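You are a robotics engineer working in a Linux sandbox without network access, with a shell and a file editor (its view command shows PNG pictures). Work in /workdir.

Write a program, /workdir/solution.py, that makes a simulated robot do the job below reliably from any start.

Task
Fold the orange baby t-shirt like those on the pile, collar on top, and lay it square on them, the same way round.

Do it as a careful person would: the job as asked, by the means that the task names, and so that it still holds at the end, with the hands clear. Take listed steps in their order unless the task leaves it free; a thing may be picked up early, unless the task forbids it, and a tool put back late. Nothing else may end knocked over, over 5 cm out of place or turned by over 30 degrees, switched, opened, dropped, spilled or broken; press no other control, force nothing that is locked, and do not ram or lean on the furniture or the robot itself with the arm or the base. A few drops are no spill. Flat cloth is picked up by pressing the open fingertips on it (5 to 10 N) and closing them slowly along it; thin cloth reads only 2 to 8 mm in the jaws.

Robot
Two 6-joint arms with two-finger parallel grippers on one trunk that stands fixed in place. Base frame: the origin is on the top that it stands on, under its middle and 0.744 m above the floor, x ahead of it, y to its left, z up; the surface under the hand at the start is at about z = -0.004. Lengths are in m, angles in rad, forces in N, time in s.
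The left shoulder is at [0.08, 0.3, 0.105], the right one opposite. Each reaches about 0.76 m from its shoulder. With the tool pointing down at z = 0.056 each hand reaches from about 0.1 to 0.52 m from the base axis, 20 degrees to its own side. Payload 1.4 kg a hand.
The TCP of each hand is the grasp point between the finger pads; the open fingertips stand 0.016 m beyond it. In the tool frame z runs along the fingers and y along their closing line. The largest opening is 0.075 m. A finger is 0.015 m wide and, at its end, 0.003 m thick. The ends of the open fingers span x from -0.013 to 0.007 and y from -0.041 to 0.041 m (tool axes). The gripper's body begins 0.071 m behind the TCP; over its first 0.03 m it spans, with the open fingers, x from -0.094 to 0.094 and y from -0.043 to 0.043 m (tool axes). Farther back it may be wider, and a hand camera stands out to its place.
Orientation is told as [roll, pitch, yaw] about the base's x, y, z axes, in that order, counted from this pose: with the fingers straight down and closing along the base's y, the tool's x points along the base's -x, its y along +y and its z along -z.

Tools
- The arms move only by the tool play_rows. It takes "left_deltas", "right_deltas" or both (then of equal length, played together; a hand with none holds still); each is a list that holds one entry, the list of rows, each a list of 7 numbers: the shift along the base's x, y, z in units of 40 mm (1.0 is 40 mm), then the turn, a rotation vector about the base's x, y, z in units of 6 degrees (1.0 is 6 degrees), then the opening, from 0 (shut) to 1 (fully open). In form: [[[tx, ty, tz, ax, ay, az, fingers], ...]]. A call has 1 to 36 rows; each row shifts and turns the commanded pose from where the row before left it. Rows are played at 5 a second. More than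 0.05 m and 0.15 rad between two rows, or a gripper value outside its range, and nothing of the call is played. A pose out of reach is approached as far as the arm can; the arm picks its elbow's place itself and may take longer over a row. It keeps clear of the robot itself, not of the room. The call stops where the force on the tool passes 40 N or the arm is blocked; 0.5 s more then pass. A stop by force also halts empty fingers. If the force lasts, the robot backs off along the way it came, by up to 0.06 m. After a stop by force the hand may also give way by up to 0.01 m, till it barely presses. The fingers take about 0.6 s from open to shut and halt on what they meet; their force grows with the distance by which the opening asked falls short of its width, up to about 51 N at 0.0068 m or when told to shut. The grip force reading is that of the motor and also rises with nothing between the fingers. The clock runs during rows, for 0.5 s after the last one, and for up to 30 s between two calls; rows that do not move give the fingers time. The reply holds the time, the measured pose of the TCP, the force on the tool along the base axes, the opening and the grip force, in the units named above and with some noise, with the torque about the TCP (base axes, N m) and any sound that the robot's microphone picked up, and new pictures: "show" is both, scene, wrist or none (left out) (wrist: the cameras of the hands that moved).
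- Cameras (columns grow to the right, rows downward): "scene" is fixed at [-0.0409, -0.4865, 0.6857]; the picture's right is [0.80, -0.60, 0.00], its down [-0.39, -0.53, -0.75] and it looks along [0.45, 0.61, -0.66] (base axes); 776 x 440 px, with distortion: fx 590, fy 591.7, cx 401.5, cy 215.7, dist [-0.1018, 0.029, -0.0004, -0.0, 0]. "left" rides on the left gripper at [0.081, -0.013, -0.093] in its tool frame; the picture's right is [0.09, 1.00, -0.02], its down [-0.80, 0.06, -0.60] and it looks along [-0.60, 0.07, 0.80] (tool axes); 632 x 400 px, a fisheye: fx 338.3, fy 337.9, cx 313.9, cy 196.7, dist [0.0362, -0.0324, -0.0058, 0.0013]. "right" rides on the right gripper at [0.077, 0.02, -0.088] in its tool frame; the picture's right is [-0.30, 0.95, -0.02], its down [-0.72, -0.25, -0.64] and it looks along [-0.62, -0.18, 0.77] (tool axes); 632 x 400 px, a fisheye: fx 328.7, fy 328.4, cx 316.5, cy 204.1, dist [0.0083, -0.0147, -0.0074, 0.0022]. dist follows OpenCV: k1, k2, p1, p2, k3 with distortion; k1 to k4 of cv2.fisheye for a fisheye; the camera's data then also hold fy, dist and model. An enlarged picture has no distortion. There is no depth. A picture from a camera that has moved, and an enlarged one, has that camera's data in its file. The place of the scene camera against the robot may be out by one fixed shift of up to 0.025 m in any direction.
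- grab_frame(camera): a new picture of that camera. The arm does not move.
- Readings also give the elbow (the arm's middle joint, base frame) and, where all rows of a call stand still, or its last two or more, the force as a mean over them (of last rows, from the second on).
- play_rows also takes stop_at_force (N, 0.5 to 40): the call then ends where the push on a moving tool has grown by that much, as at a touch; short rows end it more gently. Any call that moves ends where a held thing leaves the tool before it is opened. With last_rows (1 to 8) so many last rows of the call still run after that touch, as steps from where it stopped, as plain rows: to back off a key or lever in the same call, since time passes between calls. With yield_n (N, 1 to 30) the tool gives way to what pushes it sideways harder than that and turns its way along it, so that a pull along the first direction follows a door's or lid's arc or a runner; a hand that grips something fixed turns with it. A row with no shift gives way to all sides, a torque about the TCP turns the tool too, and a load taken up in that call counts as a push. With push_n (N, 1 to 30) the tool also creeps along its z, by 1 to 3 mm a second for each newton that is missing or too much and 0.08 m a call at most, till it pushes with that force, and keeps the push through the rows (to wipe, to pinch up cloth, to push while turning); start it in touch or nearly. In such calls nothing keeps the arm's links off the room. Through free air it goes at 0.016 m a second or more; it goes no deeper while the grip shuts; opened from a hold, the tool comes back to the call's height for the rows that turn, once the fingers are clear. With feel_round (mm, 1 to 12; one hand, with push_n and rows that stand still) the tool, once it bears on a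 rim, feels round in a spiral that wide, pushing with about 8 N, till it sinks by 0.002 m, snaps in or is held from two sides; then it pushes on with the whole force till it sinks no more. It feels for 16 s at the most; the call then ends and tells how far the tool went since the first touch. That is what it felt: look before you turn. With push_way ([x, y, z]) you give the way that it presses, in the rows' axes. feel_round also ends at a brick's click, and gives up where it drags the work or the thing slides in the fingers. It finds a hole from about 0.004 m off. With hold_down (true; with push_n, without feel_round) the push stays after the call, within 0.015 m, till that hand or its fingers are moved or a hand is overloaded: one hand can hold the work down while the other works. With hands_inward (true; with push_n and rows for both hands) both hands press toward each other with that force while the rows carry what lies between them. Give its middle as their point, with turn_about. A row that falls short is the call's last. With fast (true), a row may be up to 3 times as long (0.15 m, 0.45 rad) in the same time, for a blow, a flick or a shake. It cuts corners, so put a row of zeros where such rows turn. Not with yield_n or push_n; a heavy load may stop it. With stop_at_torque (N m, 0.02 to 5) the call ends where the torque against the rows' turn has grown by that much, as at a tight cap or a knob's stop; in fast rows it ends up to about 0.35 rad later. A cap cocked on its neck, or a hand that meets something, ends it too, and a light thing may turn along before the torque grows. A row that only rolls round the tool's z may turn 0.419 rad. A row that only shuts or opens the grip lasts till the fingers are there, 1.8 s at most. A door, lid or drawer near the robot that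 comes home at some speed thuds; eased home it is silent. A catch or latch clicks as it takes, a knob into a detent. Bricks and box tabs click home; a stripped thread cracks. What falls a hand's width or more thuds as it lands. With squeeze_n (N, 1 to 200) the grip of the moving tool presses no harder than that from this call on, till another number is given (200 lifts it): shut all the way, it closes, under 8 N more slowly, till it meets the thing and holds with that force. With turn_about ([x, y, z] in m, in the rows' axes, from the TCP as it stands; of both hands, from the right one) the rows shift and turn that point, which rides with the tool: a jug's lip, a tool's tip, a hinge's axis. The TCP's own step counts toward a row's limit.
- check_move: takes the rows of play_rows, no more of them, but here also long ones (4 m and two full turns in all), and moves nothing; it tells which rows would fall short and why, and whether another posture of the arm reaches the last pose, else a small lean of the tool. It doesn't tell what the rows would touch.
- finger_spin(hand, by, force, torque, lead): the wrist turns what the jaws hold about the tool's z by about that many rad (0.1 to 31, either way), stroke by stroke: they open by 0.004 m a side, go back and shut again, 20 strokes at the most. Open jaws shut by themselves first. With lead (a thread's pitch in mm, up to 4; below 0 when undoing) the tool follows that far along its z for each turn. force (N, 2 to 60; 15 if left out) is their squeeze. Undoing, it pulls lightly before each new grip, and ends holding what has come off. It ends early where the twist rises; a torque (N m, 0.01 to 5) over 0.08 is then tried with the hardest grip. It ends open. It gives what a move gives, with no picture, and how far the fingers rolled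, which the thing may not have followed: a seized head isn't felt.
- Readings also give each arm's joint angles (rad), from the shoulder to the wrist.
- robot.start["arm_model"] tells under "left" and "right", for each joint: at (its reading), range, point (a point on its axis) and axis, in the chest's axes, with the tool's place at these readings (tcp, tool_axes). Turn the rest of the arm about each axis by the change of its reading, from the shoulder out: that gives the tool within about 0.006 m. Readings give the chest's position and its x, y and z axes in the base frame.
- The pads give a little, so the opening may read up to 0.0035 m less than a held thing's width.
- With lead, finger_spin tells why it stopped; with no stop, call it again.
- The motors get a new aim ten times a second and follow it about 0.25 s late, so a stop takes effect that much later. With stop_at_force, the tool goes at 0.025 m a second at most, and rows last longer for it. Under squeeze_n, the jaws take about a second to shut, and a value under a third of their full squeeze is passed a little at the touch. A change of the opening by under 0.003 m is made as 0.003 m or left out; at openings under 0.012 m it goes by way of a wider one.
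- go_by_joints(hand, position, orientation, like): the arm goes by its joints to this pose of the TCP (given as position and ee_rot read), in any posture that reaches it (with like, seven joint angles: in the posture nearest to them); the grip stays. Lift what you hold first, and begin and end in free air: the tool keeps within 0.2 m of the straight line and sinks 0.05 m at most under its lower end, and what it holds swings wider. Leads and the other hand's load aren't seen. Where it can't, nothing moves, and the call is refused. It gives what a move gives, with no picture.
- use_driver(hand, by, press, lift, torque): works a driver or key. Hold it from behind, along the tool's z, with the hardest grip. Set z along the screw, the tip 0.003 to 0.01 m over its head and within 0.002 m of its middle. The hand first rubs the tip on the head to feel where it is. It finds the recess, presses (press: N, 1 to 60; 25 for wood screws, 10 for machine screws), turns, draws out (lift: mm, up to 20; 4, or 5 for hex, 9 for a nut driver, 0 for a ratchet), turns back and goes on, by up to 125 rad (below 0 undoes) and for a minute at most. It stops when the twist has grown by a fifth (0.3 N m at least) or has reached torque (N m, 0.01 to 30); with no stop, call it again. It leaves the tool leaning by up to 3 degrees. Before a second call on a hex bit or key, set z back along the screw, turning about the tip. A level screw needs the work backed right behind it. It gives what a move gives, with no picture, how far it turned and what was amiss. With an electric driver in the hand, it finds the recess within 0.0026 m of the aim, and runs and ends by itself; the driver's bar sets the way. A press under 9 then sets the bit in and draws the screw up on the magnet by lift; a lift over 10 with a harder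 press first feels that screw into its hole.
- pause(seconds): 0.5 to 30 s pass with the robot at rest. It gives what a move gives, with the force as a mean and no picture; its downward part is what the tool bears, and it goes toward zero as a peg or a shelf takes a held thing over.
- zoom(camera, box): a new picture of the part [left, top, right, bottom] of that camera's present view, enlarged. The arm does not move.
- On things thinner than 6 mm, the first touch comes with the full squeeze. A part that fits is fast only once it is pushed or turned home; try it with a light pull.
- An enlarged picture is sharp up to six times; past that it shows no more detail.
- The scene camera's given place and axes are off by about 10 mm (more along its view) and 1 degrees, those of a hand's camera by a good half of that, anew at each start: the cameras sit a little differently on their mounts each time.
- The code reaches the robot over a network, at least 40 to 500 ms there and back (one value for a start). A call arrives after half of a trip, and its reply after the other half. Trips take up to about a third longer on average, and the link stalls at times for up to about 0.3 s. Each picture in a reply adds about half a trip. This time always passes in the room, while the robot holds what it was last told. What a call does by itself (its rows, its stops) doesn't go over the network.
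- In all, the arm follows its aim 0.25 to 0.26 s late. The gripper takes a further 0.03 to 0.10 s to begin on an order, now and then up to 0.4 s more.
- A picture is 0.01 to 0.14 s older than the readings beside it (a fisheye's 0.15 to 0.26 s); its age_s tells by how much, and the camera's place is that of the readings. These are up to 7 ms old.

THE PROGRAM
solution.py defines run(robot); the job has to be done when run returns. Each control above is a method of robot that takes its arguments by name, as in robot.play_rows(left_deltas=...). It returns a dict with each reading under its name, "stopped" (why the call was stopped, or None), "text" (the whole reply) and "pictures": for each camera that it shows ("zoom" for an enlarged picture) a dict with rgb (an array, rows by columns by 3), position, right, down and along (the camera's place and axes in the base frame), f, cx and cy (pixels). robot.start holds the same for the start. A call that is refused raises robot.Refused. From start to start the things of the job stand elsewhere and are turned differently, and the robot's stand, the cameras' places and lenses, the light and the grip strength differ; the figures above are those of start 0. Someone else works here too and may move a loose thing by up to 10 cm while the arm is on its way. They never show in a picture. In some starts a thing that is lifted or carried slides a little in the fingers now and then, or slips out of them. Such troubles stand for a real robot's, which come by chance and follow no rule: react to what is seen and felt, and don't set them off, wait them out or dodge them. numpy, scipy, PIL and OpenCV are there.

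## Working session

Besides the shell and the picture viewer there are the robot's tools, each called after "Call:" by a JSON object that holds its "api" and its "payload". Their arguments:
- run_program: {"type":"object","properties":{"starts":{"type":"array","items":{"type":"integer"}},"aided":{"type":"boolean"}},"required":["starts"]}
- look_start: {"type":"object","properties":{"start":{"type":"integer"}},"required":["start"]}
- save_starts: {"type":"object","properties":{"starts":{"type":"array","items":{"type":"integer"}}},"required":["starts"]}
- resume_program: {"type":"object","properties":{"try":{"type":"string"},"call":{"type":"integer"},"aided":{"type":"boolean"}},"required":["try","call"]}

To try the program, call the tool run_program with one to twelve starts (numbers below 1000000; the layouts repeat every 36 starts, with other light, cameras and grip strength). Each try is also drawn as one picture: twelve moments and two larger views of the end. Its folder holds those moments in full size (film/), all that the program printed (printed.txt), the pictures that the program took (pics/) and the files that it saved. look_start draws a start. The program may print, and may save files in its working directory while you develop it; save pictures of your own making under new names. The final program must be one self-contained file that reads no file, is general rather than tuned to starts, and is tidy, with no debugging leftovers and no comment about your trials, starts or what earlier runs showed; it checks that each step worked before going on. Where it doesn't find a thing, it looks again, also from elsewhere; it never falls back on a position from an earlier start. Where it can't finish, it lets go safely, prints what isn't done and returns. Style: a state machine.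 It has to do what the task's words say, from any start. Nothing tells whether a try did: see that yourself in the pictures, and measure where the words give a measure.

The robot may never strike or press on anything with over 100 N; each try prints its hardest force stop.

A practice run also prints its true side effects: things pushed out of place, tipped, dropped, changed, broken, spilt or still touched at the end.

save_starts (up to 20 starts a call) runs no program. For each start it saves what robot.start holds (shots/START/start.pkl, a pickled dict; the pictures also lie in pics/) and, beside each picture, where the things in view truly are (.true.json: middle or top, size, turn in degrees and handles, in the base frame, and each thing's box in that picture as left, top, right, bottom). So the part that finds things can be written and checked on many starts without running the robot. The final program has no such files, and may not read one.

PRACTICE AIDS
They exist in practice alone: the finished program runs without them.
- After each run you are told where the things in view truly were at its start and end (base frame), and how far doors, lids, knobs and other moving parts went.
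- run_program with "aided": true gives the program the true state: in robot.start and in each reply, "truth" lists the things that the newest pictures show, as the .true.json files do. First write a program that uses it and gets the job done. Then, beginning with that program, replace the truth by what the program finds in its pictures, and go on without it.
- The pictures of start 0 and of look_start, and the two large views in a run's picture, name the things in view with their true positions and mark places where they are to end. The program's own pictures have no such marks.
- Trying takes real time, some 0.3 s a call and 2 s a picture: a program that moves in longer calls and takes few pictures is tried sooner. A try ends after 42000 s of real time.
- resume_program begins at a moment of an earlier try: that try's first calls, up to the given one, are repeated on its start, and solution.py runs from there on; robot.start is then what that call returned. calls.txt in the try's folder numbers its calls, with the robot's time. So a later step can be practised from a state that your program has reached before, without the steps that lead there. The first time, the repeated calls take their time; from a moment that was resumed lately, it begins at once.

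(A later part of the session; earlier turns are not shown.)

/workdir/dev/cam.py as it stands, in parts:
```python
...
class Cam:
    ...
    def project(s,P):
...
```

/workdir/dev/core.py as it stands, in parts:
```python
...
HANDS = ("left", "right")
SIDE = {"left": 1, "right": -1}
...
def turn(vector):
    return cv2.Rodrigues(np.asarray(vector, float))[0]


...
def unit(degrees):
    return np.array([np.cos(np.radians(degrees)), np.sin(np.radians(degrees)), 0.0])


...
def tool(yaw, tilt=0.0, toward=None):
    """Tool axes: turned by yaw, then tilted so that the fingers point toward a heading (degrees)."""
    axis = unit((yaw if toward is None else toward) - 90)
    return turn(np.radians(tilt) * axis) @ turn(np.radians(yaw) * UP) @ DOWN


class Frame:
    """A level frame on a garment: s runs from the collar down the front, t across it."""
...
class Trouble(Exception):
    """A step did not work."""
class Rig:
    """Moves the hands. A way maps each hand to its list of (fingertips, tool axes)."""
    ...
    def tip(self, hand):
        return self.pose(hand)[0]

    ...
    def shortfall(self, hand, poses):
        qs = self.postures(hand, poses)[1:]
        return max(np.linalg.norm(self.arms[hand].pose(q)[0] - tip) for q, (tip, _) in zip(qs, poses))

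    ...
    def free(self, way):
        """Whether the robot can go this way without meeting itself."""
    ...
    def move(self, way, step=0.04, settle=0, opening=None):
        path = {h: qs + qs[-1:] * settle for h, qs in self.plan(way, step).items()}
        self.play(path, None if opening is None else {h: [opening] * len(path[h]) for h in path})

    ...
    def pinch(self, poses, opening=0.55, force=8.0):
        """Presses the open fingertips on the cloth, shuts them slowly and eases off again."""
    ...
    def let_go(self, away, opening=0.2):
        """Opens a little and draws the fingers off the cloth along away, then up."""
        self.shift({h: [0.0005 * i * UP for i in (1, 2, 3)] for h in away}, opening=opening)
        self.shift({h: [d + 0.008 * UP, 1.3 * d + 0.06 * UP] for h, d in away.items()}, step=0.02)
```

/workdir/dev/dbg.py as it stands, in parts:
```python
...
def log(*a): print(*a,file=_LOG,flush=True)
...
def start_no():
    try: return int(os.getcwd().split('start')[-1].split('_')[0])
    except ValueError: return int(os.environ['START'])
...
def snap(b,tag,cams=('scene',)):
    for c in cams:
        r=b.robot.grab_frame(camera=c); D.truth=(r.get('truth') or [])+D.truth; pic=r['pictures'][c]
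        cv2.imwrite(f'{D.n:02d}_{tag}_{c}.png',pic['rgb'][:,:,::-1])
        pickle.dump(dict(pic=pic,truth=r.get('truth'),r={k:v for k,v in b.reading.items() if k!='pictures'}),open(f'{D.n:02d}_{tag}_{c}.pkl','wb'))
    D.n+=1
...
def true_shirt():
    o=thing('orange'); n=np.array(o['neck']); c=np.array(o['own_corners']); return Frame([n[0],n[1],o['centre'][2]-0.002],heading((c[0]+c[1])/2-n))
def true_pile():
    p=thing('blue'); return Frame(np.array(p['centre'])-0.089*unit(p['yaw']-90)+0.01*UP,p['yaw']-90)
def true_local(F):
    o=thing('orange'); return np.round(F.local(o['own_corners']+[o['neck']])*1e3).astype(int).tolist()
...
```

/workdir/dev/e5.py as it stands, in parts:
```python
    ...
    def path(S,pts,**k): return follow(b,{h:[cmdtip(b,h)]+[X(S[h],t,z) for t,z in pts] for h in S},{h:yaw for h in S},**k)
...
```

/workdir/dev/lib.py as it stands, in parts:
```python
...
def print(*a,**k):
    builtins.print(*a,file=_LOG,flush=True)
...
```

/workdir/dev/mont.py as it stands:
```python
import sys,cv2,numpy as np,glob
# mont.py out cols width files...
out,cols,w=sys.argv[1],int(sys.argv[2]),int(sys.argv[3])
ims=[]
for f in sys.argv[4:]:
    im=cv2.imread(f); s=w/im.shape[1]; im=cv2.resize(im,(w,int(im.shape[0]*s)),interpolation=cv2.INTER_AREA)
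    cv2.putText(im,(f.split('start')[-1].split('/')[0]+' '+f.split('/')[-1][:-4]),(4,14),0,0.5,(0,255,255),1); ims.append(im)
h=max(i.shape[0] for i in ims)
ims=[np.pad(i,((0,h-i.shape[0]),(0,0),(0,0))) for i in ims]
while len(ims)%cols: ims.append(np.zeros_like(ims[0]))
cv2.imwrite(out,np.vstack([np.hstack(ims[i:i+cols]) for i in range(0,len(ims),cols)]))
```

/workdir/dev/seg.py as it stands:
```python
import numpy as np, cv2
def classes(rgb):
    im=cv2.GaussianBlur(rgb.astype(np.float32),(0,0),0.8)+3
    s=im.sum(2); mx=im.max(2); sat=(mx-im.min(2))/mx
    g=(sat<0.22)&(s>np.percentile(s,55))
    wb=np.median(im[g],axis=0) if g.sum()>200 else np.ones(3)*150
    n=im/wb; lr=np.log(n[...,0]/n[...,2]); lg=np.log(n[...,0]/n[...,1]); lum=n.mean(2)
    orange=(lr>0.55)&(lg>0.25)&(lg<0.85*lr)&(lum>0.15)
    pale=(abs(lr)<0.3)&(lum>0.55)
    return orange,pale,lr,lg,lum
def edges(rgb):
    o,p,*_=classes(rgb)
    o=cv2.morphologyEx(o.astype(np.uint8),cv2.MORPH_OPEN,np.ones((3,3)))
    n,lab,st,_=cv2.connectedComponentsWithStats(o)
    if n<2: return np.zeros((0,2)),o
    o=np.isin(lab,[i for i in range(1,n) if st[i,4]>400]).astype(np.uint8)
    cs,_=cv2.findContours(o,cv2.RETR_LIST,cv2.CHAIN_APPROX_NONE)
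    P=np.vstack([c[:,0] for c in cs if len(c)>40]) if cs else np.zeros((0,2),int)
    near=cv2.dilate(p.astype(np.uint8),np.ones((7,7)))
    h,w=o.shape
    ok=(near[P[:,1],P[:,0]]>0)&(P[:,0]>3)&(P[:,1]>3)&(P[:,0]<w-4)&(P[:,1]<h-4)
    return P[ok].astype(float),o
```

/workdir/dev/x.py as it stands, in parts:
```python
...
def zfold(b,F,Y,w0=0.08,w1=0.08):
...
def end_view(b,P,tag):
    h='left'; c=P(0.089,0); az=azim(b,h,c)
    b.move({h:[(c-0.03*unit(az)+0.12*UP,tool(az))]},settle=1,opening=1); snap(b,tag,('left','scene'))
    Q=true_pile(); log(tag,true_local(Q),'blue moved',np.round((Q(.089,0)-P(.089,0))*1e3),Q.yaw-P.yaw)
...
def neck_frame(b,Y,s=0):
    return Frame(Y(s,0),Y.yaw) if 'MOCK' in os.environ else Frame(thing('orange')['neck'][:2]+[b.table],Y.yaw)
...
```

Call:
{"api": "run_program", "payload": {"starts": [212,104], "aided": true}}

```text
start 212: the program ran to its end; ended at 69 s after 39 calls; force stops 0; side effects: none; picture: runs/019_start212/film.png
truly, at the start (base frame, m): orange baby t-shirt middle [0.296, 0.015, -0.006], its own corners (two of the hem, then the upper outer ends) [[0.462, -0.139, -0.006], [0.491, 0.128, -0.003], [0.232, 0.232, -0.005], [0.185, -0.183, -0.005]], the middle of its top edge [0.136, 0.033, -0.006], 100% lying open; folded blue baby t-shirt middle [0.339, 0.296, 0.042], turned 82.0 degrees; folded yellow baby t-shirt middle [0.335, 0.301, 0.022], turned 83.0 degrees; folded green baby t-shirt middle [0.342, 0.306, 0.002], turned 80.0 degrees
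truly, at the end (base frame, m): orange baby t-shirt middle [0.354, 0.23, 0.041], its own corners (two of the hem, then the upper outer ends) [[0.363, 0.104, -0.001], [0.347, 0.217, 0.001], [0.25, 0.263, 0.053], [0.328, 0.141, -0.007]], the middle of its top edge [0.263, 0.319, 0.057], 36% lying open; folded blue baby t-shirt middle [0.33, 0.308, 0.042], turned 80.0 degrees; folded yellow baby t-shirt middle [0.335, 0.301, 0.022], turned 83.0 degrees; folded green baby t-shirt middle [0.342, 0.306, 0.002], turned 80.0 degrees

start 104: the program ran to its end; ended at 72 s after 39 calls; force stops 0; side effects: none; picture: runs/019_start104/film.png
truly, at the start (base frame, m): orange baby t-shirt middle [0.296, 0.015, -0.006], its own corners (two of the hem, then the upper outer ends) [[0.462, -0.139, -0.006], [0.491, 0.128, -0.003], [0.232, 0.232, -0.005], [0.185, -0.183, -0.005]], the middle of its top edge [0.136, 0.033, -0.006], 100% lying open; folded blue baby t-shirt middle [0.339, 0.296, 0.042], turned 82.0 degrees; folded yellow baby t-shirt middle [0.335, 0.301, 0.022], turned 83.0 degrees; folded green baby t-shirt middle [0.342, 0.306, 0.002], turned 80.0 degrees
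truly, at the end (base frame, m): orange baby t-shirt middle [0.388, 0.227, 0.042], its own corners (two of the hem, then the upper outer ends) [[0.388, 0.155, -0.006], [0.464, 0.173, -0.006], [0.362, 0.204, 0.002], [0.346, 0.222, 0.06]], the middle of its top edge [0.272, 0.29, 0.054], 33% lying open; folded blue baby t-shirt middle [0.339, 0.296, 0.042], turned 82.0 degrees; folded yellow baby t-shirt middle [0.335, 0.301, 0.022], turned 83.0 degrees; folded green baby t-shirt middle [0.342, 0.306, 0.002], turned 80.0 degrees
```

```bash
cd /workdir; grep -hv '^   \.' runs/019_*/log.txt | cut -c1-200; python3 dev/mont.py dev/m.png 4 450 runs/019_start212/0*.png runs/019_start104/0[1-5]*.png
```

```text
carry 0.14
side 1 lean 0
shut left w=0.0037 off=[1. 1. 3.] right w=0.0027 off=[-4. -6.  6.]
strip [[331, -43, 2], [317, 48, 1], [71, -42, 17], [74, -5, 1], [0, 0, 2]]
shut left w=0.0031 off=[-2.  4.  7.] right w=0.0036 off=[-0. -2.  3.]
packet [[15, -59, 9], [54, 101, 2], [17, 39, 2], [48, -17, 8], [0, 0, 4]]
tilt 15
shut left w=0.0 off=[ 1. 11.  1.] right w=0.0034 off=[ -2. -17.   1.]
tilt 20
end [[157, -133, -58], [230, -104, -58], [125, -88, -50], [106, -72, 8], [23, -15, 2]] blue moved [0. 0. 0.] 0.0
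corner 0.14
side 1 lean 0
shut left w=0.0031 off=[0. 1. 3.] right w=0.0031 off=[-6. -6.  6.]
strip [[331, -24, 2], [337, 53, 2], [71, -44, 15], [68, -18, 1], [0, 0, 2]]
shut left w=0.0037 off=[-1.  4.  7.] right w=0.0075 off=[-3. -1.  3.]
packet [[30, -43, 15], [39, 90, 7], [35, -3, 5], [42, -27, 13], [0, 0, 2]]
shut left w=0.0034 off=[5. 4. 3.]
end [[157, -195, -53], [122, -87, -51], [18, -58, 1], [116, -165, -59], [21, -1, 5]] blue moved [-9. 12.  0.] -2.0
```

View /workdir/dev/m.png

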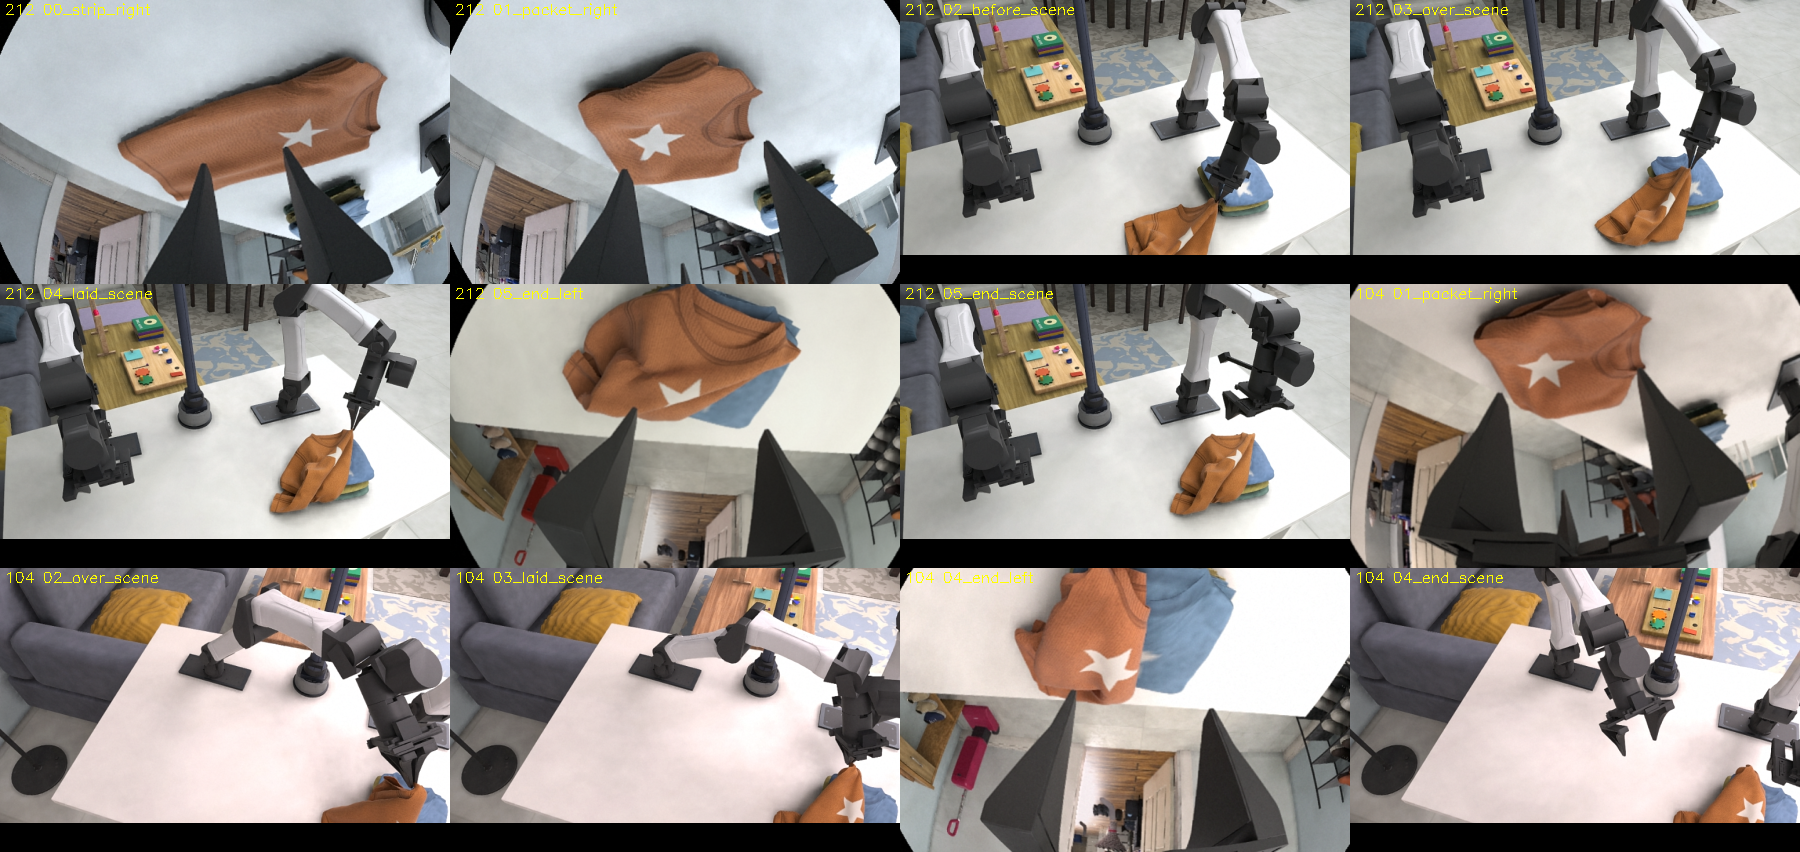

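```bash
cd /workdir
cat > dev/e10.py <<'E'
def hold(G,h,s,t,z):
    p=G(s,t,z); f=np.clip((p[2]-0.08)/0.18,0,1)
    if h=='right': return p,tool(G.yaw+90,32+28*f)
    return p,turn(np.radians(-55*f)*G.v)@tool(G.yaw+90,25-10*f,G.yaw-90)
def way(G,pts,T): return {h:[hold(G,h,s,T*SIDE[h],z) for s,z in pts] for h in HANDS}
VAR={6:(.072,.045,.8,12),42:(.072,.045,.55,14),78:(.072,.058,1,9),28:(.072,.05,.8,9),29:(.072,.05,.8,12),19:(.072,.05,.7,12)}
def main(robot):
    b=Rig(robot); w0,T,op,force=VAR[start_no()]; log(w0,T,op,force)
    F=true_shirt(); P=true_pile(); b.table=F.origin[2]
    Y=zfold(b,F,Frame([0.16,0.075,b.table],-22),w0+0.003,w0-0.003)
    b.move({'left':[(Y(0.1,0.1,0.13),tool(Y.yaw+40))],'right':[(Y(0.17,-0.07,0.14),tool(Y.yaw+90,0))]},opening=1)
    snap(b,'strip',('right',)); X=neck_frame(b,Y); log('strip',true_local(X))
    b.move(way(X,[(0.172,0.09)],T+0.03))
    while not b.free(way(X,[(0.172,0.03),(0.172,-0.02)],T)) and T<.08: T+=.005
    log('T',T); b.pinch({h:w[0] for h,w in way(X,[(0.172,0)],T).items()},op,force); T+=0.004; sf=0.178-op*0.02
    lay=[(-0.01,0.20),(0.015,0.16),(0.06,0.12),(sf-0.04,0.06),(sf,0.02)]
    d=unit(np.clip(P.yaw+42,45,90)); off=0
    while 1:
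        Q=Frame(P.origin-off*d,P.yaw); sh=b.shortfall('right',way(Q,lay,T)['right'])
        if sh<0.003: break
        off+=sh
    log('offset',off)
    up=way(X,[(0.16,0.09),(0.14,0.18),(0.14,0.255)],T)
    for f in(0.25,0.5,0.75,1):
        M=Frame(X(0.14,0,Q.origin[2]-b.table)*(1-f)+Q(lay[0][0],0)*f,X.yaw*(1-f)+Q.yaw*f)
        for h,w in way(M,[(0,0.205)],T).items(): up[h]+=w
    if not b.free({h:up[h]+way(Q,lay,T)[h] for h in HANDS}): raise Trouble('carry')
    b.move(up,step=0.025,settle=2); snap(b,'over',('scene','right')); log('hang',true_local(Q))
    err={h:np.clip(b.aim[h][0]-b.tip(h),-0.02,0.02)*[0,0,0.5] for h in HANDS}
    b.move({h:[(p+err[h],R) for p,R in w] for h,w in way(Q,lay,T).items()},step=0.02); snap(b,'laid')
    hs=['right'] if off>0.008 else HANDS
    b.let_go({h:-0.02*b.aim[h][1][:,2] for h in hs},0.3)
    b.move({'right':[([0.35,0.0,0.16],tool(50,50))]},opening=1)
    if off>0.008:
        snap(b,'one',('right',)); b.move({'left':way(P,[(sf,0.022)],T)['left']},step=0.012); snap(b,'dragged',('right',))
        b.let_go({'left':P.u*0.01},0.3)
    end_view(b,P,'end')
E
cat dev/dbg.py dev/core.py dev/x.py dev/e10.py > solution.py; KEYS=offset python3 dev/mock.py 6 28 29 19
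```

```text
6 49.5 1 offset 0
28 54.6 1 offset 0.04368295111587878
29 56.0 1 offset 0.1169216657742439
19 55.5 1 offset 0.06009668773265768
```

Call:
{"api": "run_program", "payload": {"starts": [6,42,29], "aided": true}}

```text
start 6: the program ran to its end; ended at 60 s after 30 calls; force stops 0; side effects: none; picture: runs/020_start6/film.png
truly, at the start (base frame, m): orange baby t-shirt middle [0.347, 0.028, -0.004], its own corners (two of the hem, then the upper outer ends) [[0.513, -0.125, -0.004], [0.542, 0.142, -0.002], [0.282, 0.245, -0.003], [0.237, -0.17, -0.003]], the middle of its top edge [0.187, 0.045, -0.005], 100% lying open; folded blue baby t-shirt middle [0.393, 0.396, 0.044], turned 78.0 degrees; folded yellow baby t-shirt middle [0.389, 0.401, 0.024], turned 79.0 degrees; folded green baby t-shirt middle [0.396, 0.406, 0.004], turned 76.0 degrees
truly, at the end (base frame, m): orange baby t-shirt middle [0.418, 0.387, 0.071], its own corners (two of the hem, then the upper outer ends) [[0.368, 0.364, 0.06], [0.395, 0.441, 0.059], [0.349, 0.391, 0.055], [0.392, 0.394, 0.056]], the middle of its top edge [0.322, 0.402, 0.055], 29% lying open; folded blue baby t-shirt middle [0.393, 0.396, 0.044], turned 79.0 degrees; folded yellow baby t-shirt middle [0.389, 0.401, 0.024], turned 79.0 degrees; folded green baby t-shirt middle [0.396, 0.406, 0.004], turned 76.0 degrees

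start 42: the program ran to its end; ended at 41 s after 20 calls; force stops 0; side effects: baby tee is still touched; picture: runs/020_start42/film.png
truly, at the start (base frame, m): orange baby t-shirt middle [0.347, 0.028, -0.004], its own corners (two of the hem, then the upper outer ends) [[0.513, -0.125, -0.004], [0.542, 0.142, -0.002], [0.282, 0.245, -0.003], [0.237, -0.17, -0.003]], the middle of its top edge [0.187, 0.045, -0.005], 100% lying open; folded blue baby t-shirt middle [0.393, 0.396, 0.044], turned 78.0 degrees; folded yellow baby t-shirt middle [0.389, 0.401, 0.024], turned 79.0 degrees; folded green baby t-shirt middle [0.396, 0.406, 0.004], turned 76.0 degrees
truly, at the end (base frame, m): orange baby t-shirt middle [0.31, 0.035, 0.012], its own corners (two of the hem, then the upper outer ends) [[0.458, -0.086, -0.005], [0.447, 0.02, -0.005], [0.218, 0.036, 0.007], [0.262, 0.051, -0.005]], the middle of its top edge [0.179, 0.084, -0.005], 45% lying open; folded yellow baby t-shirt middle [0.389, 0.401, 0.024], turned 79.0 degrees; folded blue baby t-shirt middle [0.393, 0.396, 0.044], turned 78.0 degrees; folded green baby t-shirt middle [0.396, 0.406, 0.004], turned 76.0 degrees

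start 29: the program ran to its end; ended at 35 s after 11 calls; force stops 0; side effects: none; picture: runs/020_start29/film.png
truly, at the start (base frame, m): orange baby t-shirt middle [0.357, 0.122, -0.003], its own corners (two of the hem, then the upper outer ends) [[0.539, -0.013, -0.004], [0.539, 0.257, -0.001], [0.269, 0.331, -0.003], [0.269, -0.087, -0.003]], the middle of its top edge [0.196, 0.122, -0.004], 100% lying open; folded blue baby t-shirt middle [0.44, 0.491, 0.044], turned 116.0 degrees; folded yellow baby t-shirt middle [0.439, 0.483, 0.024], turned 117.0 degrees; folded green baby t-shirt middle [0.441, 0.489, 0.004], turned 114.0 degrees
truly, at the end (base frame, m): orange baby t-shirt middle [0.302, 0.018, 0.003], its own corners (two of the hem, then the upper outer ends) [[0.451, -0.086, -0.004], [0.458, -0.043, -0.004], [0.242, 0.048, -0.005], [0.242, 0.092, 0.004]], the middle of its top edge [0.154, 0.066, -0.004], 54% lying open; folded blue baby t-shirt middle [0.44, 0.491, 0.044], turned 116.0 degrees; folded yellow baby t-shirt middle [0.439, 0.483, 0.024], turned 117.0 degrees; folded green baby t-shirt middle [0.441, 0.489, 0.004], turned 114.0 degrees
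```

```bash
cd /workdir; grep -hv '^   \.\|^  File\|^    \|^$' runs/020_*/log.txt | cut -c1-200; grep -h -B2 -A1 '!!' runs/020_*/log.txt; python3 dev/mont.py dev/m.png 3 500 runs/020_start6/0*.png
```

```text
0.072 0.05 0.8 12
side -1 lean 0
shut left w=0.0034 off=[1. 2. 2.] right w=0.0029 off=[-4. -1.  5.]
   !! call None [('right', 'row 12 (row 12: the arm would meet the other arm; short by 0.012 m and 0.105 rad)')]
?? Traceback (most recent call last):
<run_path>.Trouble: a move was cut short
0.072 0.045 0.55 14
side 1 lean 0
shut left w=0.0028 off=[-0. -0.  3.] right w=0.0028 off=[-0. -1. 12.]
strip [[333, -35, 1], [326, 31, 1], [59, -17, 11], [91, 16, 1], [0, 0, 2]]
T 0.045
shut left w=0.0035 off=[2. 3. 4.] right w=0.0 off=[ 1. -6.  7.]
offset 0
   !! call stopped in row 4 (right hand): the held thing left the tool; the commanded pose is now the measured one []
?? Traceback (most recent call last):
<run_path>.Trouble: a move was cut short
0.072 0.045 0.8 12
side 1 lean 0
shut left w=0.003 off=[ 2. -2.  3.] right w=0.0026 off=[-1. -1. 12.]
strip [[334, -27, 1], [328, 24, 1], [55, -45, 11], [87, 9, 1], [0, 0, 1]]
T 0.045
shut left w=0.0067 off=[0. 4. 4.] right w=0.0052 off=[ 2.  0. 10.]
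offset 0
hang [[19, -25, 52], [16, 29, 68], [-11, -13, 71], [23, 2, 79], [-20, 7, 43]]
end [[71, -36, 6], [82, 45, 5], [47, -13, 1], [88, -2, 2], [18, -8, 1]] blue moved [0. 0. 0.] 1.0
   . 8 29.8 ('l', [1, 4, 1], 0, 15.3) ('r', [-7, 4, -5], 0, 14.6)
   . 9 31.6 ('l', [2, 1, -8], -2, 15.3) ('r', [1, 5, -17], -1, 14.6)
   !! call None [('right', 'row 12 (row 12: the arm would meet the other arm; short by 0.012 m and 0.105 rad)')]
   . 10 34.9 ('l', [-14, -11, -14], -2, 74.9) ('r', [25, -6, -16], 1, 74.9)
--
   . 15 38.6 ('l', [2, 3, -3], 0, 3.5) ('r', [4, -3, -6], -1, 0.0)
offset 0
   !! call stopped in row 4 (right hand): the held thing left the tool; the commanded pose is now the measured one []
   . 16 40.9 ('l', [25, -409, -200], -1, 3.5) ('r', [10, -408, -199], -1, 0.0)
```

View /workdir/dev/m.png

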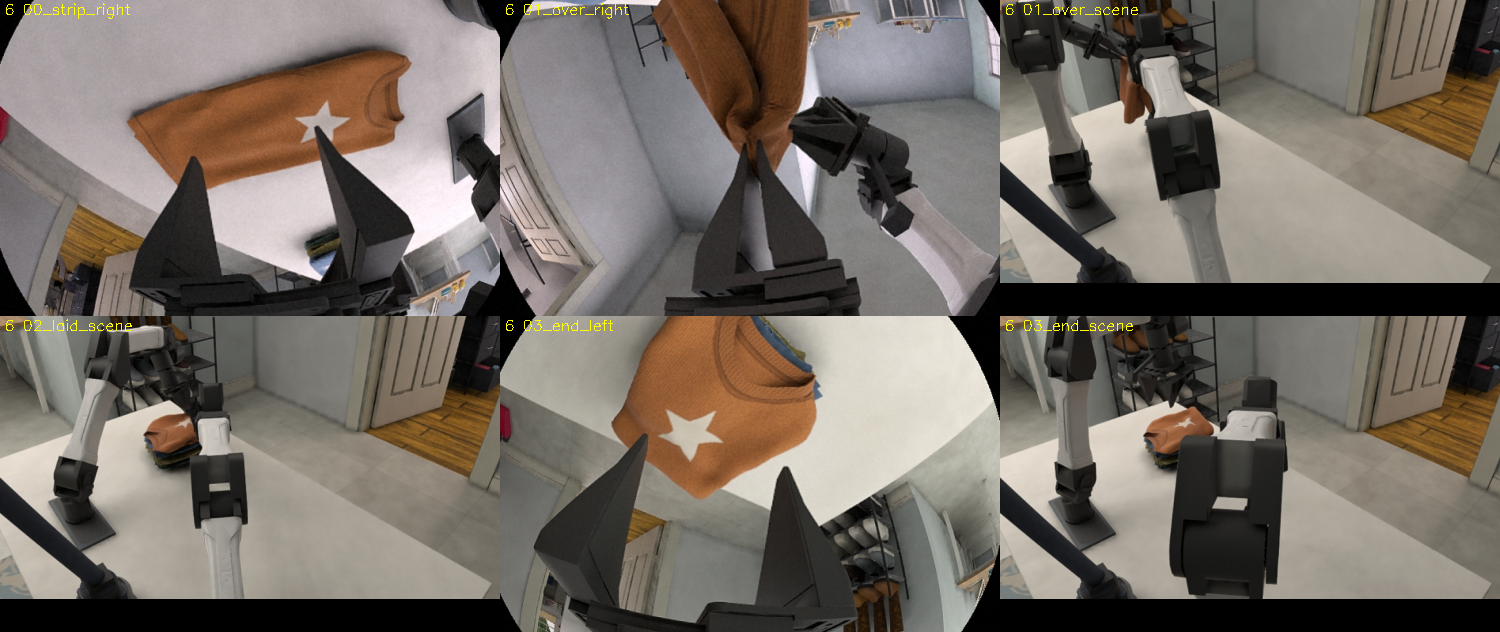

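```bash
cd /workdir
python3 dev/pnp.py 2>&1 | tail -14 | cut -c1-220; python3 - <<'E'
import pickle,numpy as np
np.set_printoptions(precision=1,suppress=True,linewidth=170)
o=pickle.load(open('/workdir/dev/pnp.pkl','rb'))
for key,g in o[4:7]:
    print(key)
    for v in g: print(np.degrees(v['q']).round(),np.degrees(v['x'][:3]),v['x'][3:]*1e3,'base',np.degrees(v['R']@v['x'][:3]),v['R']@v['x'][3:]*1e3)
E
```

```text
[343.  135.  127.3 134.  141.1 168.2  73.  209.   27.  128.   -4.   52.  -12.   44.    1.  115.   40.   17.9]
[343.  135.  127.8 135.2 140.9 168.1  73.  209.   27.  128.   -4.   52.  -12.   44.    1.  115.   40.   17.9]
('008_start10', 'right') 8 const [-0.9  0.  -1.7] [ 4.4 -4.1 -0.4] med 1.6 | rot [-0.5 -0.  -1.7] +- [0.3 0.4 0.4] tcp [ 2.  -3.6  2.6] +- [2.6 2.3 2.8]
('008_start10', 'left') 3 const [-0.2 -0.8  1.4] [ 2.5 -0.9  1.6] med 1.0 | rot [-0.6 -0.8  0.8] +- [0.5 0.4 0.3] tcp [ 1.5 -2.3  2.6] +- [2.  1.1 1.4]
('008_start17', 'right') 7 const [ 8.2 10.9  0.1] [-35.3  -6.1  34.9] med 3.1 | rot [5.9 6.9 0.5] +- [1.3 2.  1.3] tcp [-16.1 -11.9  14.2] +- [12.5  4.9  4. ]
('008_start17', 'left') 8 const [ 0.2 -2.5  0.8] [0.2 3.6 4.5] med 1.9 | rot [ 0.3  0.2 -0.8] +- [3.4 2.3 1.7] tcp [-5.4  3.4  4.4] +- [5.9 5.3 6.8]
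('008_start34', 'left') 2 const [-1.  12.2  4.9] [-3.3 15.9 -4.4] med 4.9 | rot [ 0.   8.1 -2.2] +- [2.8 0.4 0.2] tcp [ 2.2 19.5  2.9] +- [0.8 3.8 1.9]
('008_start4', 'right') 2 const [0.  6.7 0.4] [-19.6 -16.    3.1] med 4.2 | rot [-0.3  5.1 -1.2] +- [1.1 1.2 0.4] tcp [-10.5 -12.2  -1.3] +- [11.6  3.2  1.2]
('008_start4', 'left') 6 const [-0.8  6.9  0.2] [-17.1 -22.8  -5. ] med 7.3 | rot [ 1.5  2.3 -0.3] +- [3.8 4.1 1.1] tcp [-15.8 -15.1  -0.6] +- [9.5 7.1 7.9]
('008_start5', 'right') 9 const [ 0.2  0.2 -1.2] [ 2.2 -3.8 -6.1] med 1.0 | rot [ 0.5  0.2 -1.5] +- [0.4 0.4 0.2] tcp [-0.1 -3.6 -1.3] +- [1.1 1.8 3. ]
('008_start5', 'left') 4 const [-2.3 -7.   0.5] [ 6.6 14.1  6.2] med 2.5 | rot [-3.7 -3.5  0.5] +- [2.  2.8 1.5] tcp [ 3.7 11.5 14.8] +- [6.7 5.7 6. ]
('008_start6', 'right') 8 const [ 3.6 -0.5 -1.4] [14.   2.7 -5.4] med 1.7 | rot [ 1.9  1.  -0.9] +- [1.2 0.9 0.5] tcp [13.4  0.4 -5.2] +- [4.  3.4 2.6]
('008_start6', 'left') 10 const [ 1.7 -1.2 -0.1] [-0.2  6.4  1.9] med 2.1 | rot [1.  1.5 1.2] +- [2.5 2.5 0.9] tcp [-4.3  2.9 -0.3] +- [7.5 3.4 5.3]
[343.  135.  128.3 136.3 140.8 168.   73.  209.   27.  128.   -4.   52.  -12.   44.    1.  115.   39.9  17.9]
('008_start34', 'left')
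[ 52.   5. 109.  40.  89.  30.] [-2.8  7.7 -2.4] [ 1.4 23.3  1.1] base [4.9 6.8 1.4] [ 8.6 20.6 -7. ]
[ 56.   8.  89.  76.  91. -16.] [ 2.9  8.5 -2. ] [ 3.  15.7  4.8] base [7.  5.6 2. ] [14.3  7.4 -4.4]
('008_start4', 'right')
[ 59.  -6. 118.  43. 100.  18.] [ 0.7  3.9 -1.6] [ 1.1 -9.  -2.5] base [-3.6  2.2  1. ] [ 4.  -8.3  2. ]
[ 56.  20.  77.  72. 100.  73.] [-1.4  6.2 -0.8] [-22.2 -15.5  -0.2] base [2.9 5.4 1.9] [ 15.8 -21.7   2.7]
('008_start4', 'left')
[ 49.   7. 107.  40.  87.  28.] [-5.4  8.3 -2.2] [-25.5 -26.8  15.4] base [7.5 6.6 1.9] [ 15.9 -36.7   2. ]
[ 43.   4. 109.  53.  87.  69.] [ 2.8  5.7 -0.9] [ -4.5 -13.1  -8. ] base [-5.   3.9 -0.6] [ 8.4 -7.9 11.1]
[ 45.  10. 101.  54.  87.  -8.] [ 4.3 -3.1  1.2] [-20.1  -7.3  -4.5] base [-4.8  1.4 -2.1] [  5.  -19.1   9.4]
[ 49.  13. 102.  50.  87.  52.] [ 5.1  0.5 -0.4] [ -1.8 -14.1  -7.1] base [-5.1  0.2 -0.3] [  1.4 -12.   10.4]
[ 54.  13. 108.  35.  97.  16.] [-1.7  4.3 -0.1] [-17.1 -21.6   1.4] base [3.8 2.6 0.8] [  0.2 -26.9   6. ]
[ 50.  21.  90.  63.  91. -19.] [ 4.2 -1.7  0.5] [-25.8  -7.6  -1. ] base [-2.9  3.3 -1. ] [  1.7 -26.7   3.3]
```

```bash
cd /workdir; cat > dev/t4.py <<'E'
import sys,pickle,glob; sys.path.insert(0,'dev')
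from seg import *; from cam import *
h=np.array([[.343,.135],[.128,.133],[.141,.168],[.073,.209],[.027,.128],[-.004,.052],[-.012,.044]]); poly=np.vstack([h,[[0,0]],h[::-1]*[1,-1]])
poly=np.vstack([np.linspace(a,b,12) for a,b in zip(poly,np.roll(poly,-1,0))]); ims=[]
for f in sorted(glob.glob('runs/008_start4/*_v_left.pkl'))[::3][:4]+sorted(glob.glob('runs/008_start34/*_v_right.pkl'))[::3][:4]+sorted(glob.glob('runs/008_start17/*_v_right.pkl'))[::3][:4]:
    d=pickle.load(open(f,'rb')); c=Cam(d['pic']); o=[t for t in d['truth'] if 'orange' in t['name']][0]; C=np.array(o['own_corners']); n=np.array(o['neck'])
    u=(C[0]+C[1])/2-n; u[2]=0; u/=np.linalg.norm(u); im=c.rgb[:,:,::-1].copy()
    for p in edges(c.rgb)[0]: cv2.circle(im,tuple(map(int,p)),1,(0,255,0),-1)
    for p in c.project(n+poly[:,:1]*u+poly[:,1:]*np.cross([0,0,1],u)): cv2.circle(im,tuple(map(int,p)),2,(255,0,0),-1)
    ims.append(cv2.resize(im,(380,240),interpolation=cv2.INTER_AREA))
cv2.imwrite('dev/m.png',np.vstack([np.hstack(ims[i:i+4]) for i in(0,4,8)]))
E
python3 dev/t4.py; ls runs/008_start4 | head -50 | tr '\n' ' '; cat dev/e4.py | head -30
```

```text
00_start_scene.pkl 00_start_scene.png 01_v_right.pkl 01_v_right.png 02_v_right.pkl 02_v_right.png 03_v_right.pkl 03_v_right.png 04_v_right.pkl 04_v_right.png 05_v_right.pkl 05_v_right.png 06_v_right.pkl 06_v_right.png 07_v_right.pkl 07_v_right.png 08_v_right.pkl 08_v_right.png 09_v_right.pkl 09_v_right.png 10_v_right.pkl 10_v_right.png 11_v_right.pkl 11_v_right.png 12_v_right.pkl 12_v_right.png 13_v_right.pkl 13_v_right.png 14_v_right.pkl 14_v_right.png 15_v_right.pkl 15_v_right.png 16_v_right.pkl 16_v_right.png 17_v_left.pkl 17_v_left.png 18_v_left.pkl 18_v_left.png 19_v_left.pkl 19_v_left.png 20_v_left.pkl 20_v_left.png 21_v_left.pkl 21_v_left.png 22_v_left.pkl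 22_v_left.png 23_v_left.pkl 23_v_left.png 24_v_left.pkl 24_v_left.png def run(robot):
    b=Bot(robot)
    n,u,v,c,o=frame(b); zt=o['centre'][2]-0.002; star=n+0.12*u
    b.snap('start',('scene',))
    rng=np.random.default_rng(1)
    # press tests on the bare table, right hand
    h='right'
    for xy,yaw,t in [((0.25,-0.42),0,0),((0.45,-0.36),0,15),((0.36,-0.40),-60,20)]:
        R=tool(yaw,t)
        b.move({h:[W([*xy,0.06],R,0.5),W([*xy,0.012],R)]},hold=2)
        for d in (0.005,0.015,0.025,0.035,0.015):
            b.move({h:[W([*xy,zt-d],R)]},hold=2); b.say('d%.3f'%d,[h])
        b.move({h:[W([*xy,0.08],R)]})
    for h in HANDS[::-1]:
        s=SG[h]; k=0
        b.move({h:[W([0.3,0.28*s,0.14],tool(0,10),1)]})
        while k<16:
            yaw=rng.uniform(-75,30)*s; tilt=rng.uniform(0,35); z=rng.uniform(0.05,0.2)
            R=tool(yaw,tilt,-s*rng.uniform(10,70))
            cam=R@np.array([0.08,0,-0.09]); d=R@np.array([-0.38,0,0.92])
            if d[2]>-0.4: continue
            p=np.r_[star+rng.uniform(-0.05,0.05,2),0]-d*(z+cam[2])/-d[2]-cam
            if p[0]<0.14 or p[0]+cam[0]<0.1 or b.kin[h].ik(p,R,margin=0.1)[1]>1e-3 or abs(p[1]-0.3*s)+abs(p[0]-0.06)<0.16 or p[1]>0.18 and z<0.12: continue
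            if b.move({h:[(p,R,1)]},hold=2):
                b.snap('v',(h,)); k+=1
            else:
                k+=1
        b.move({h:[W([0.3,0.1*s,0.15],tool(0,20),1),W([0.3,0.3*s,0.15],tool(0,15),1)]})
    pickle.dump(dict(log=b.log,start={k:v for k,v in robot.start.items() if k!='pictures'}),open('log.pkl','wb'))
```

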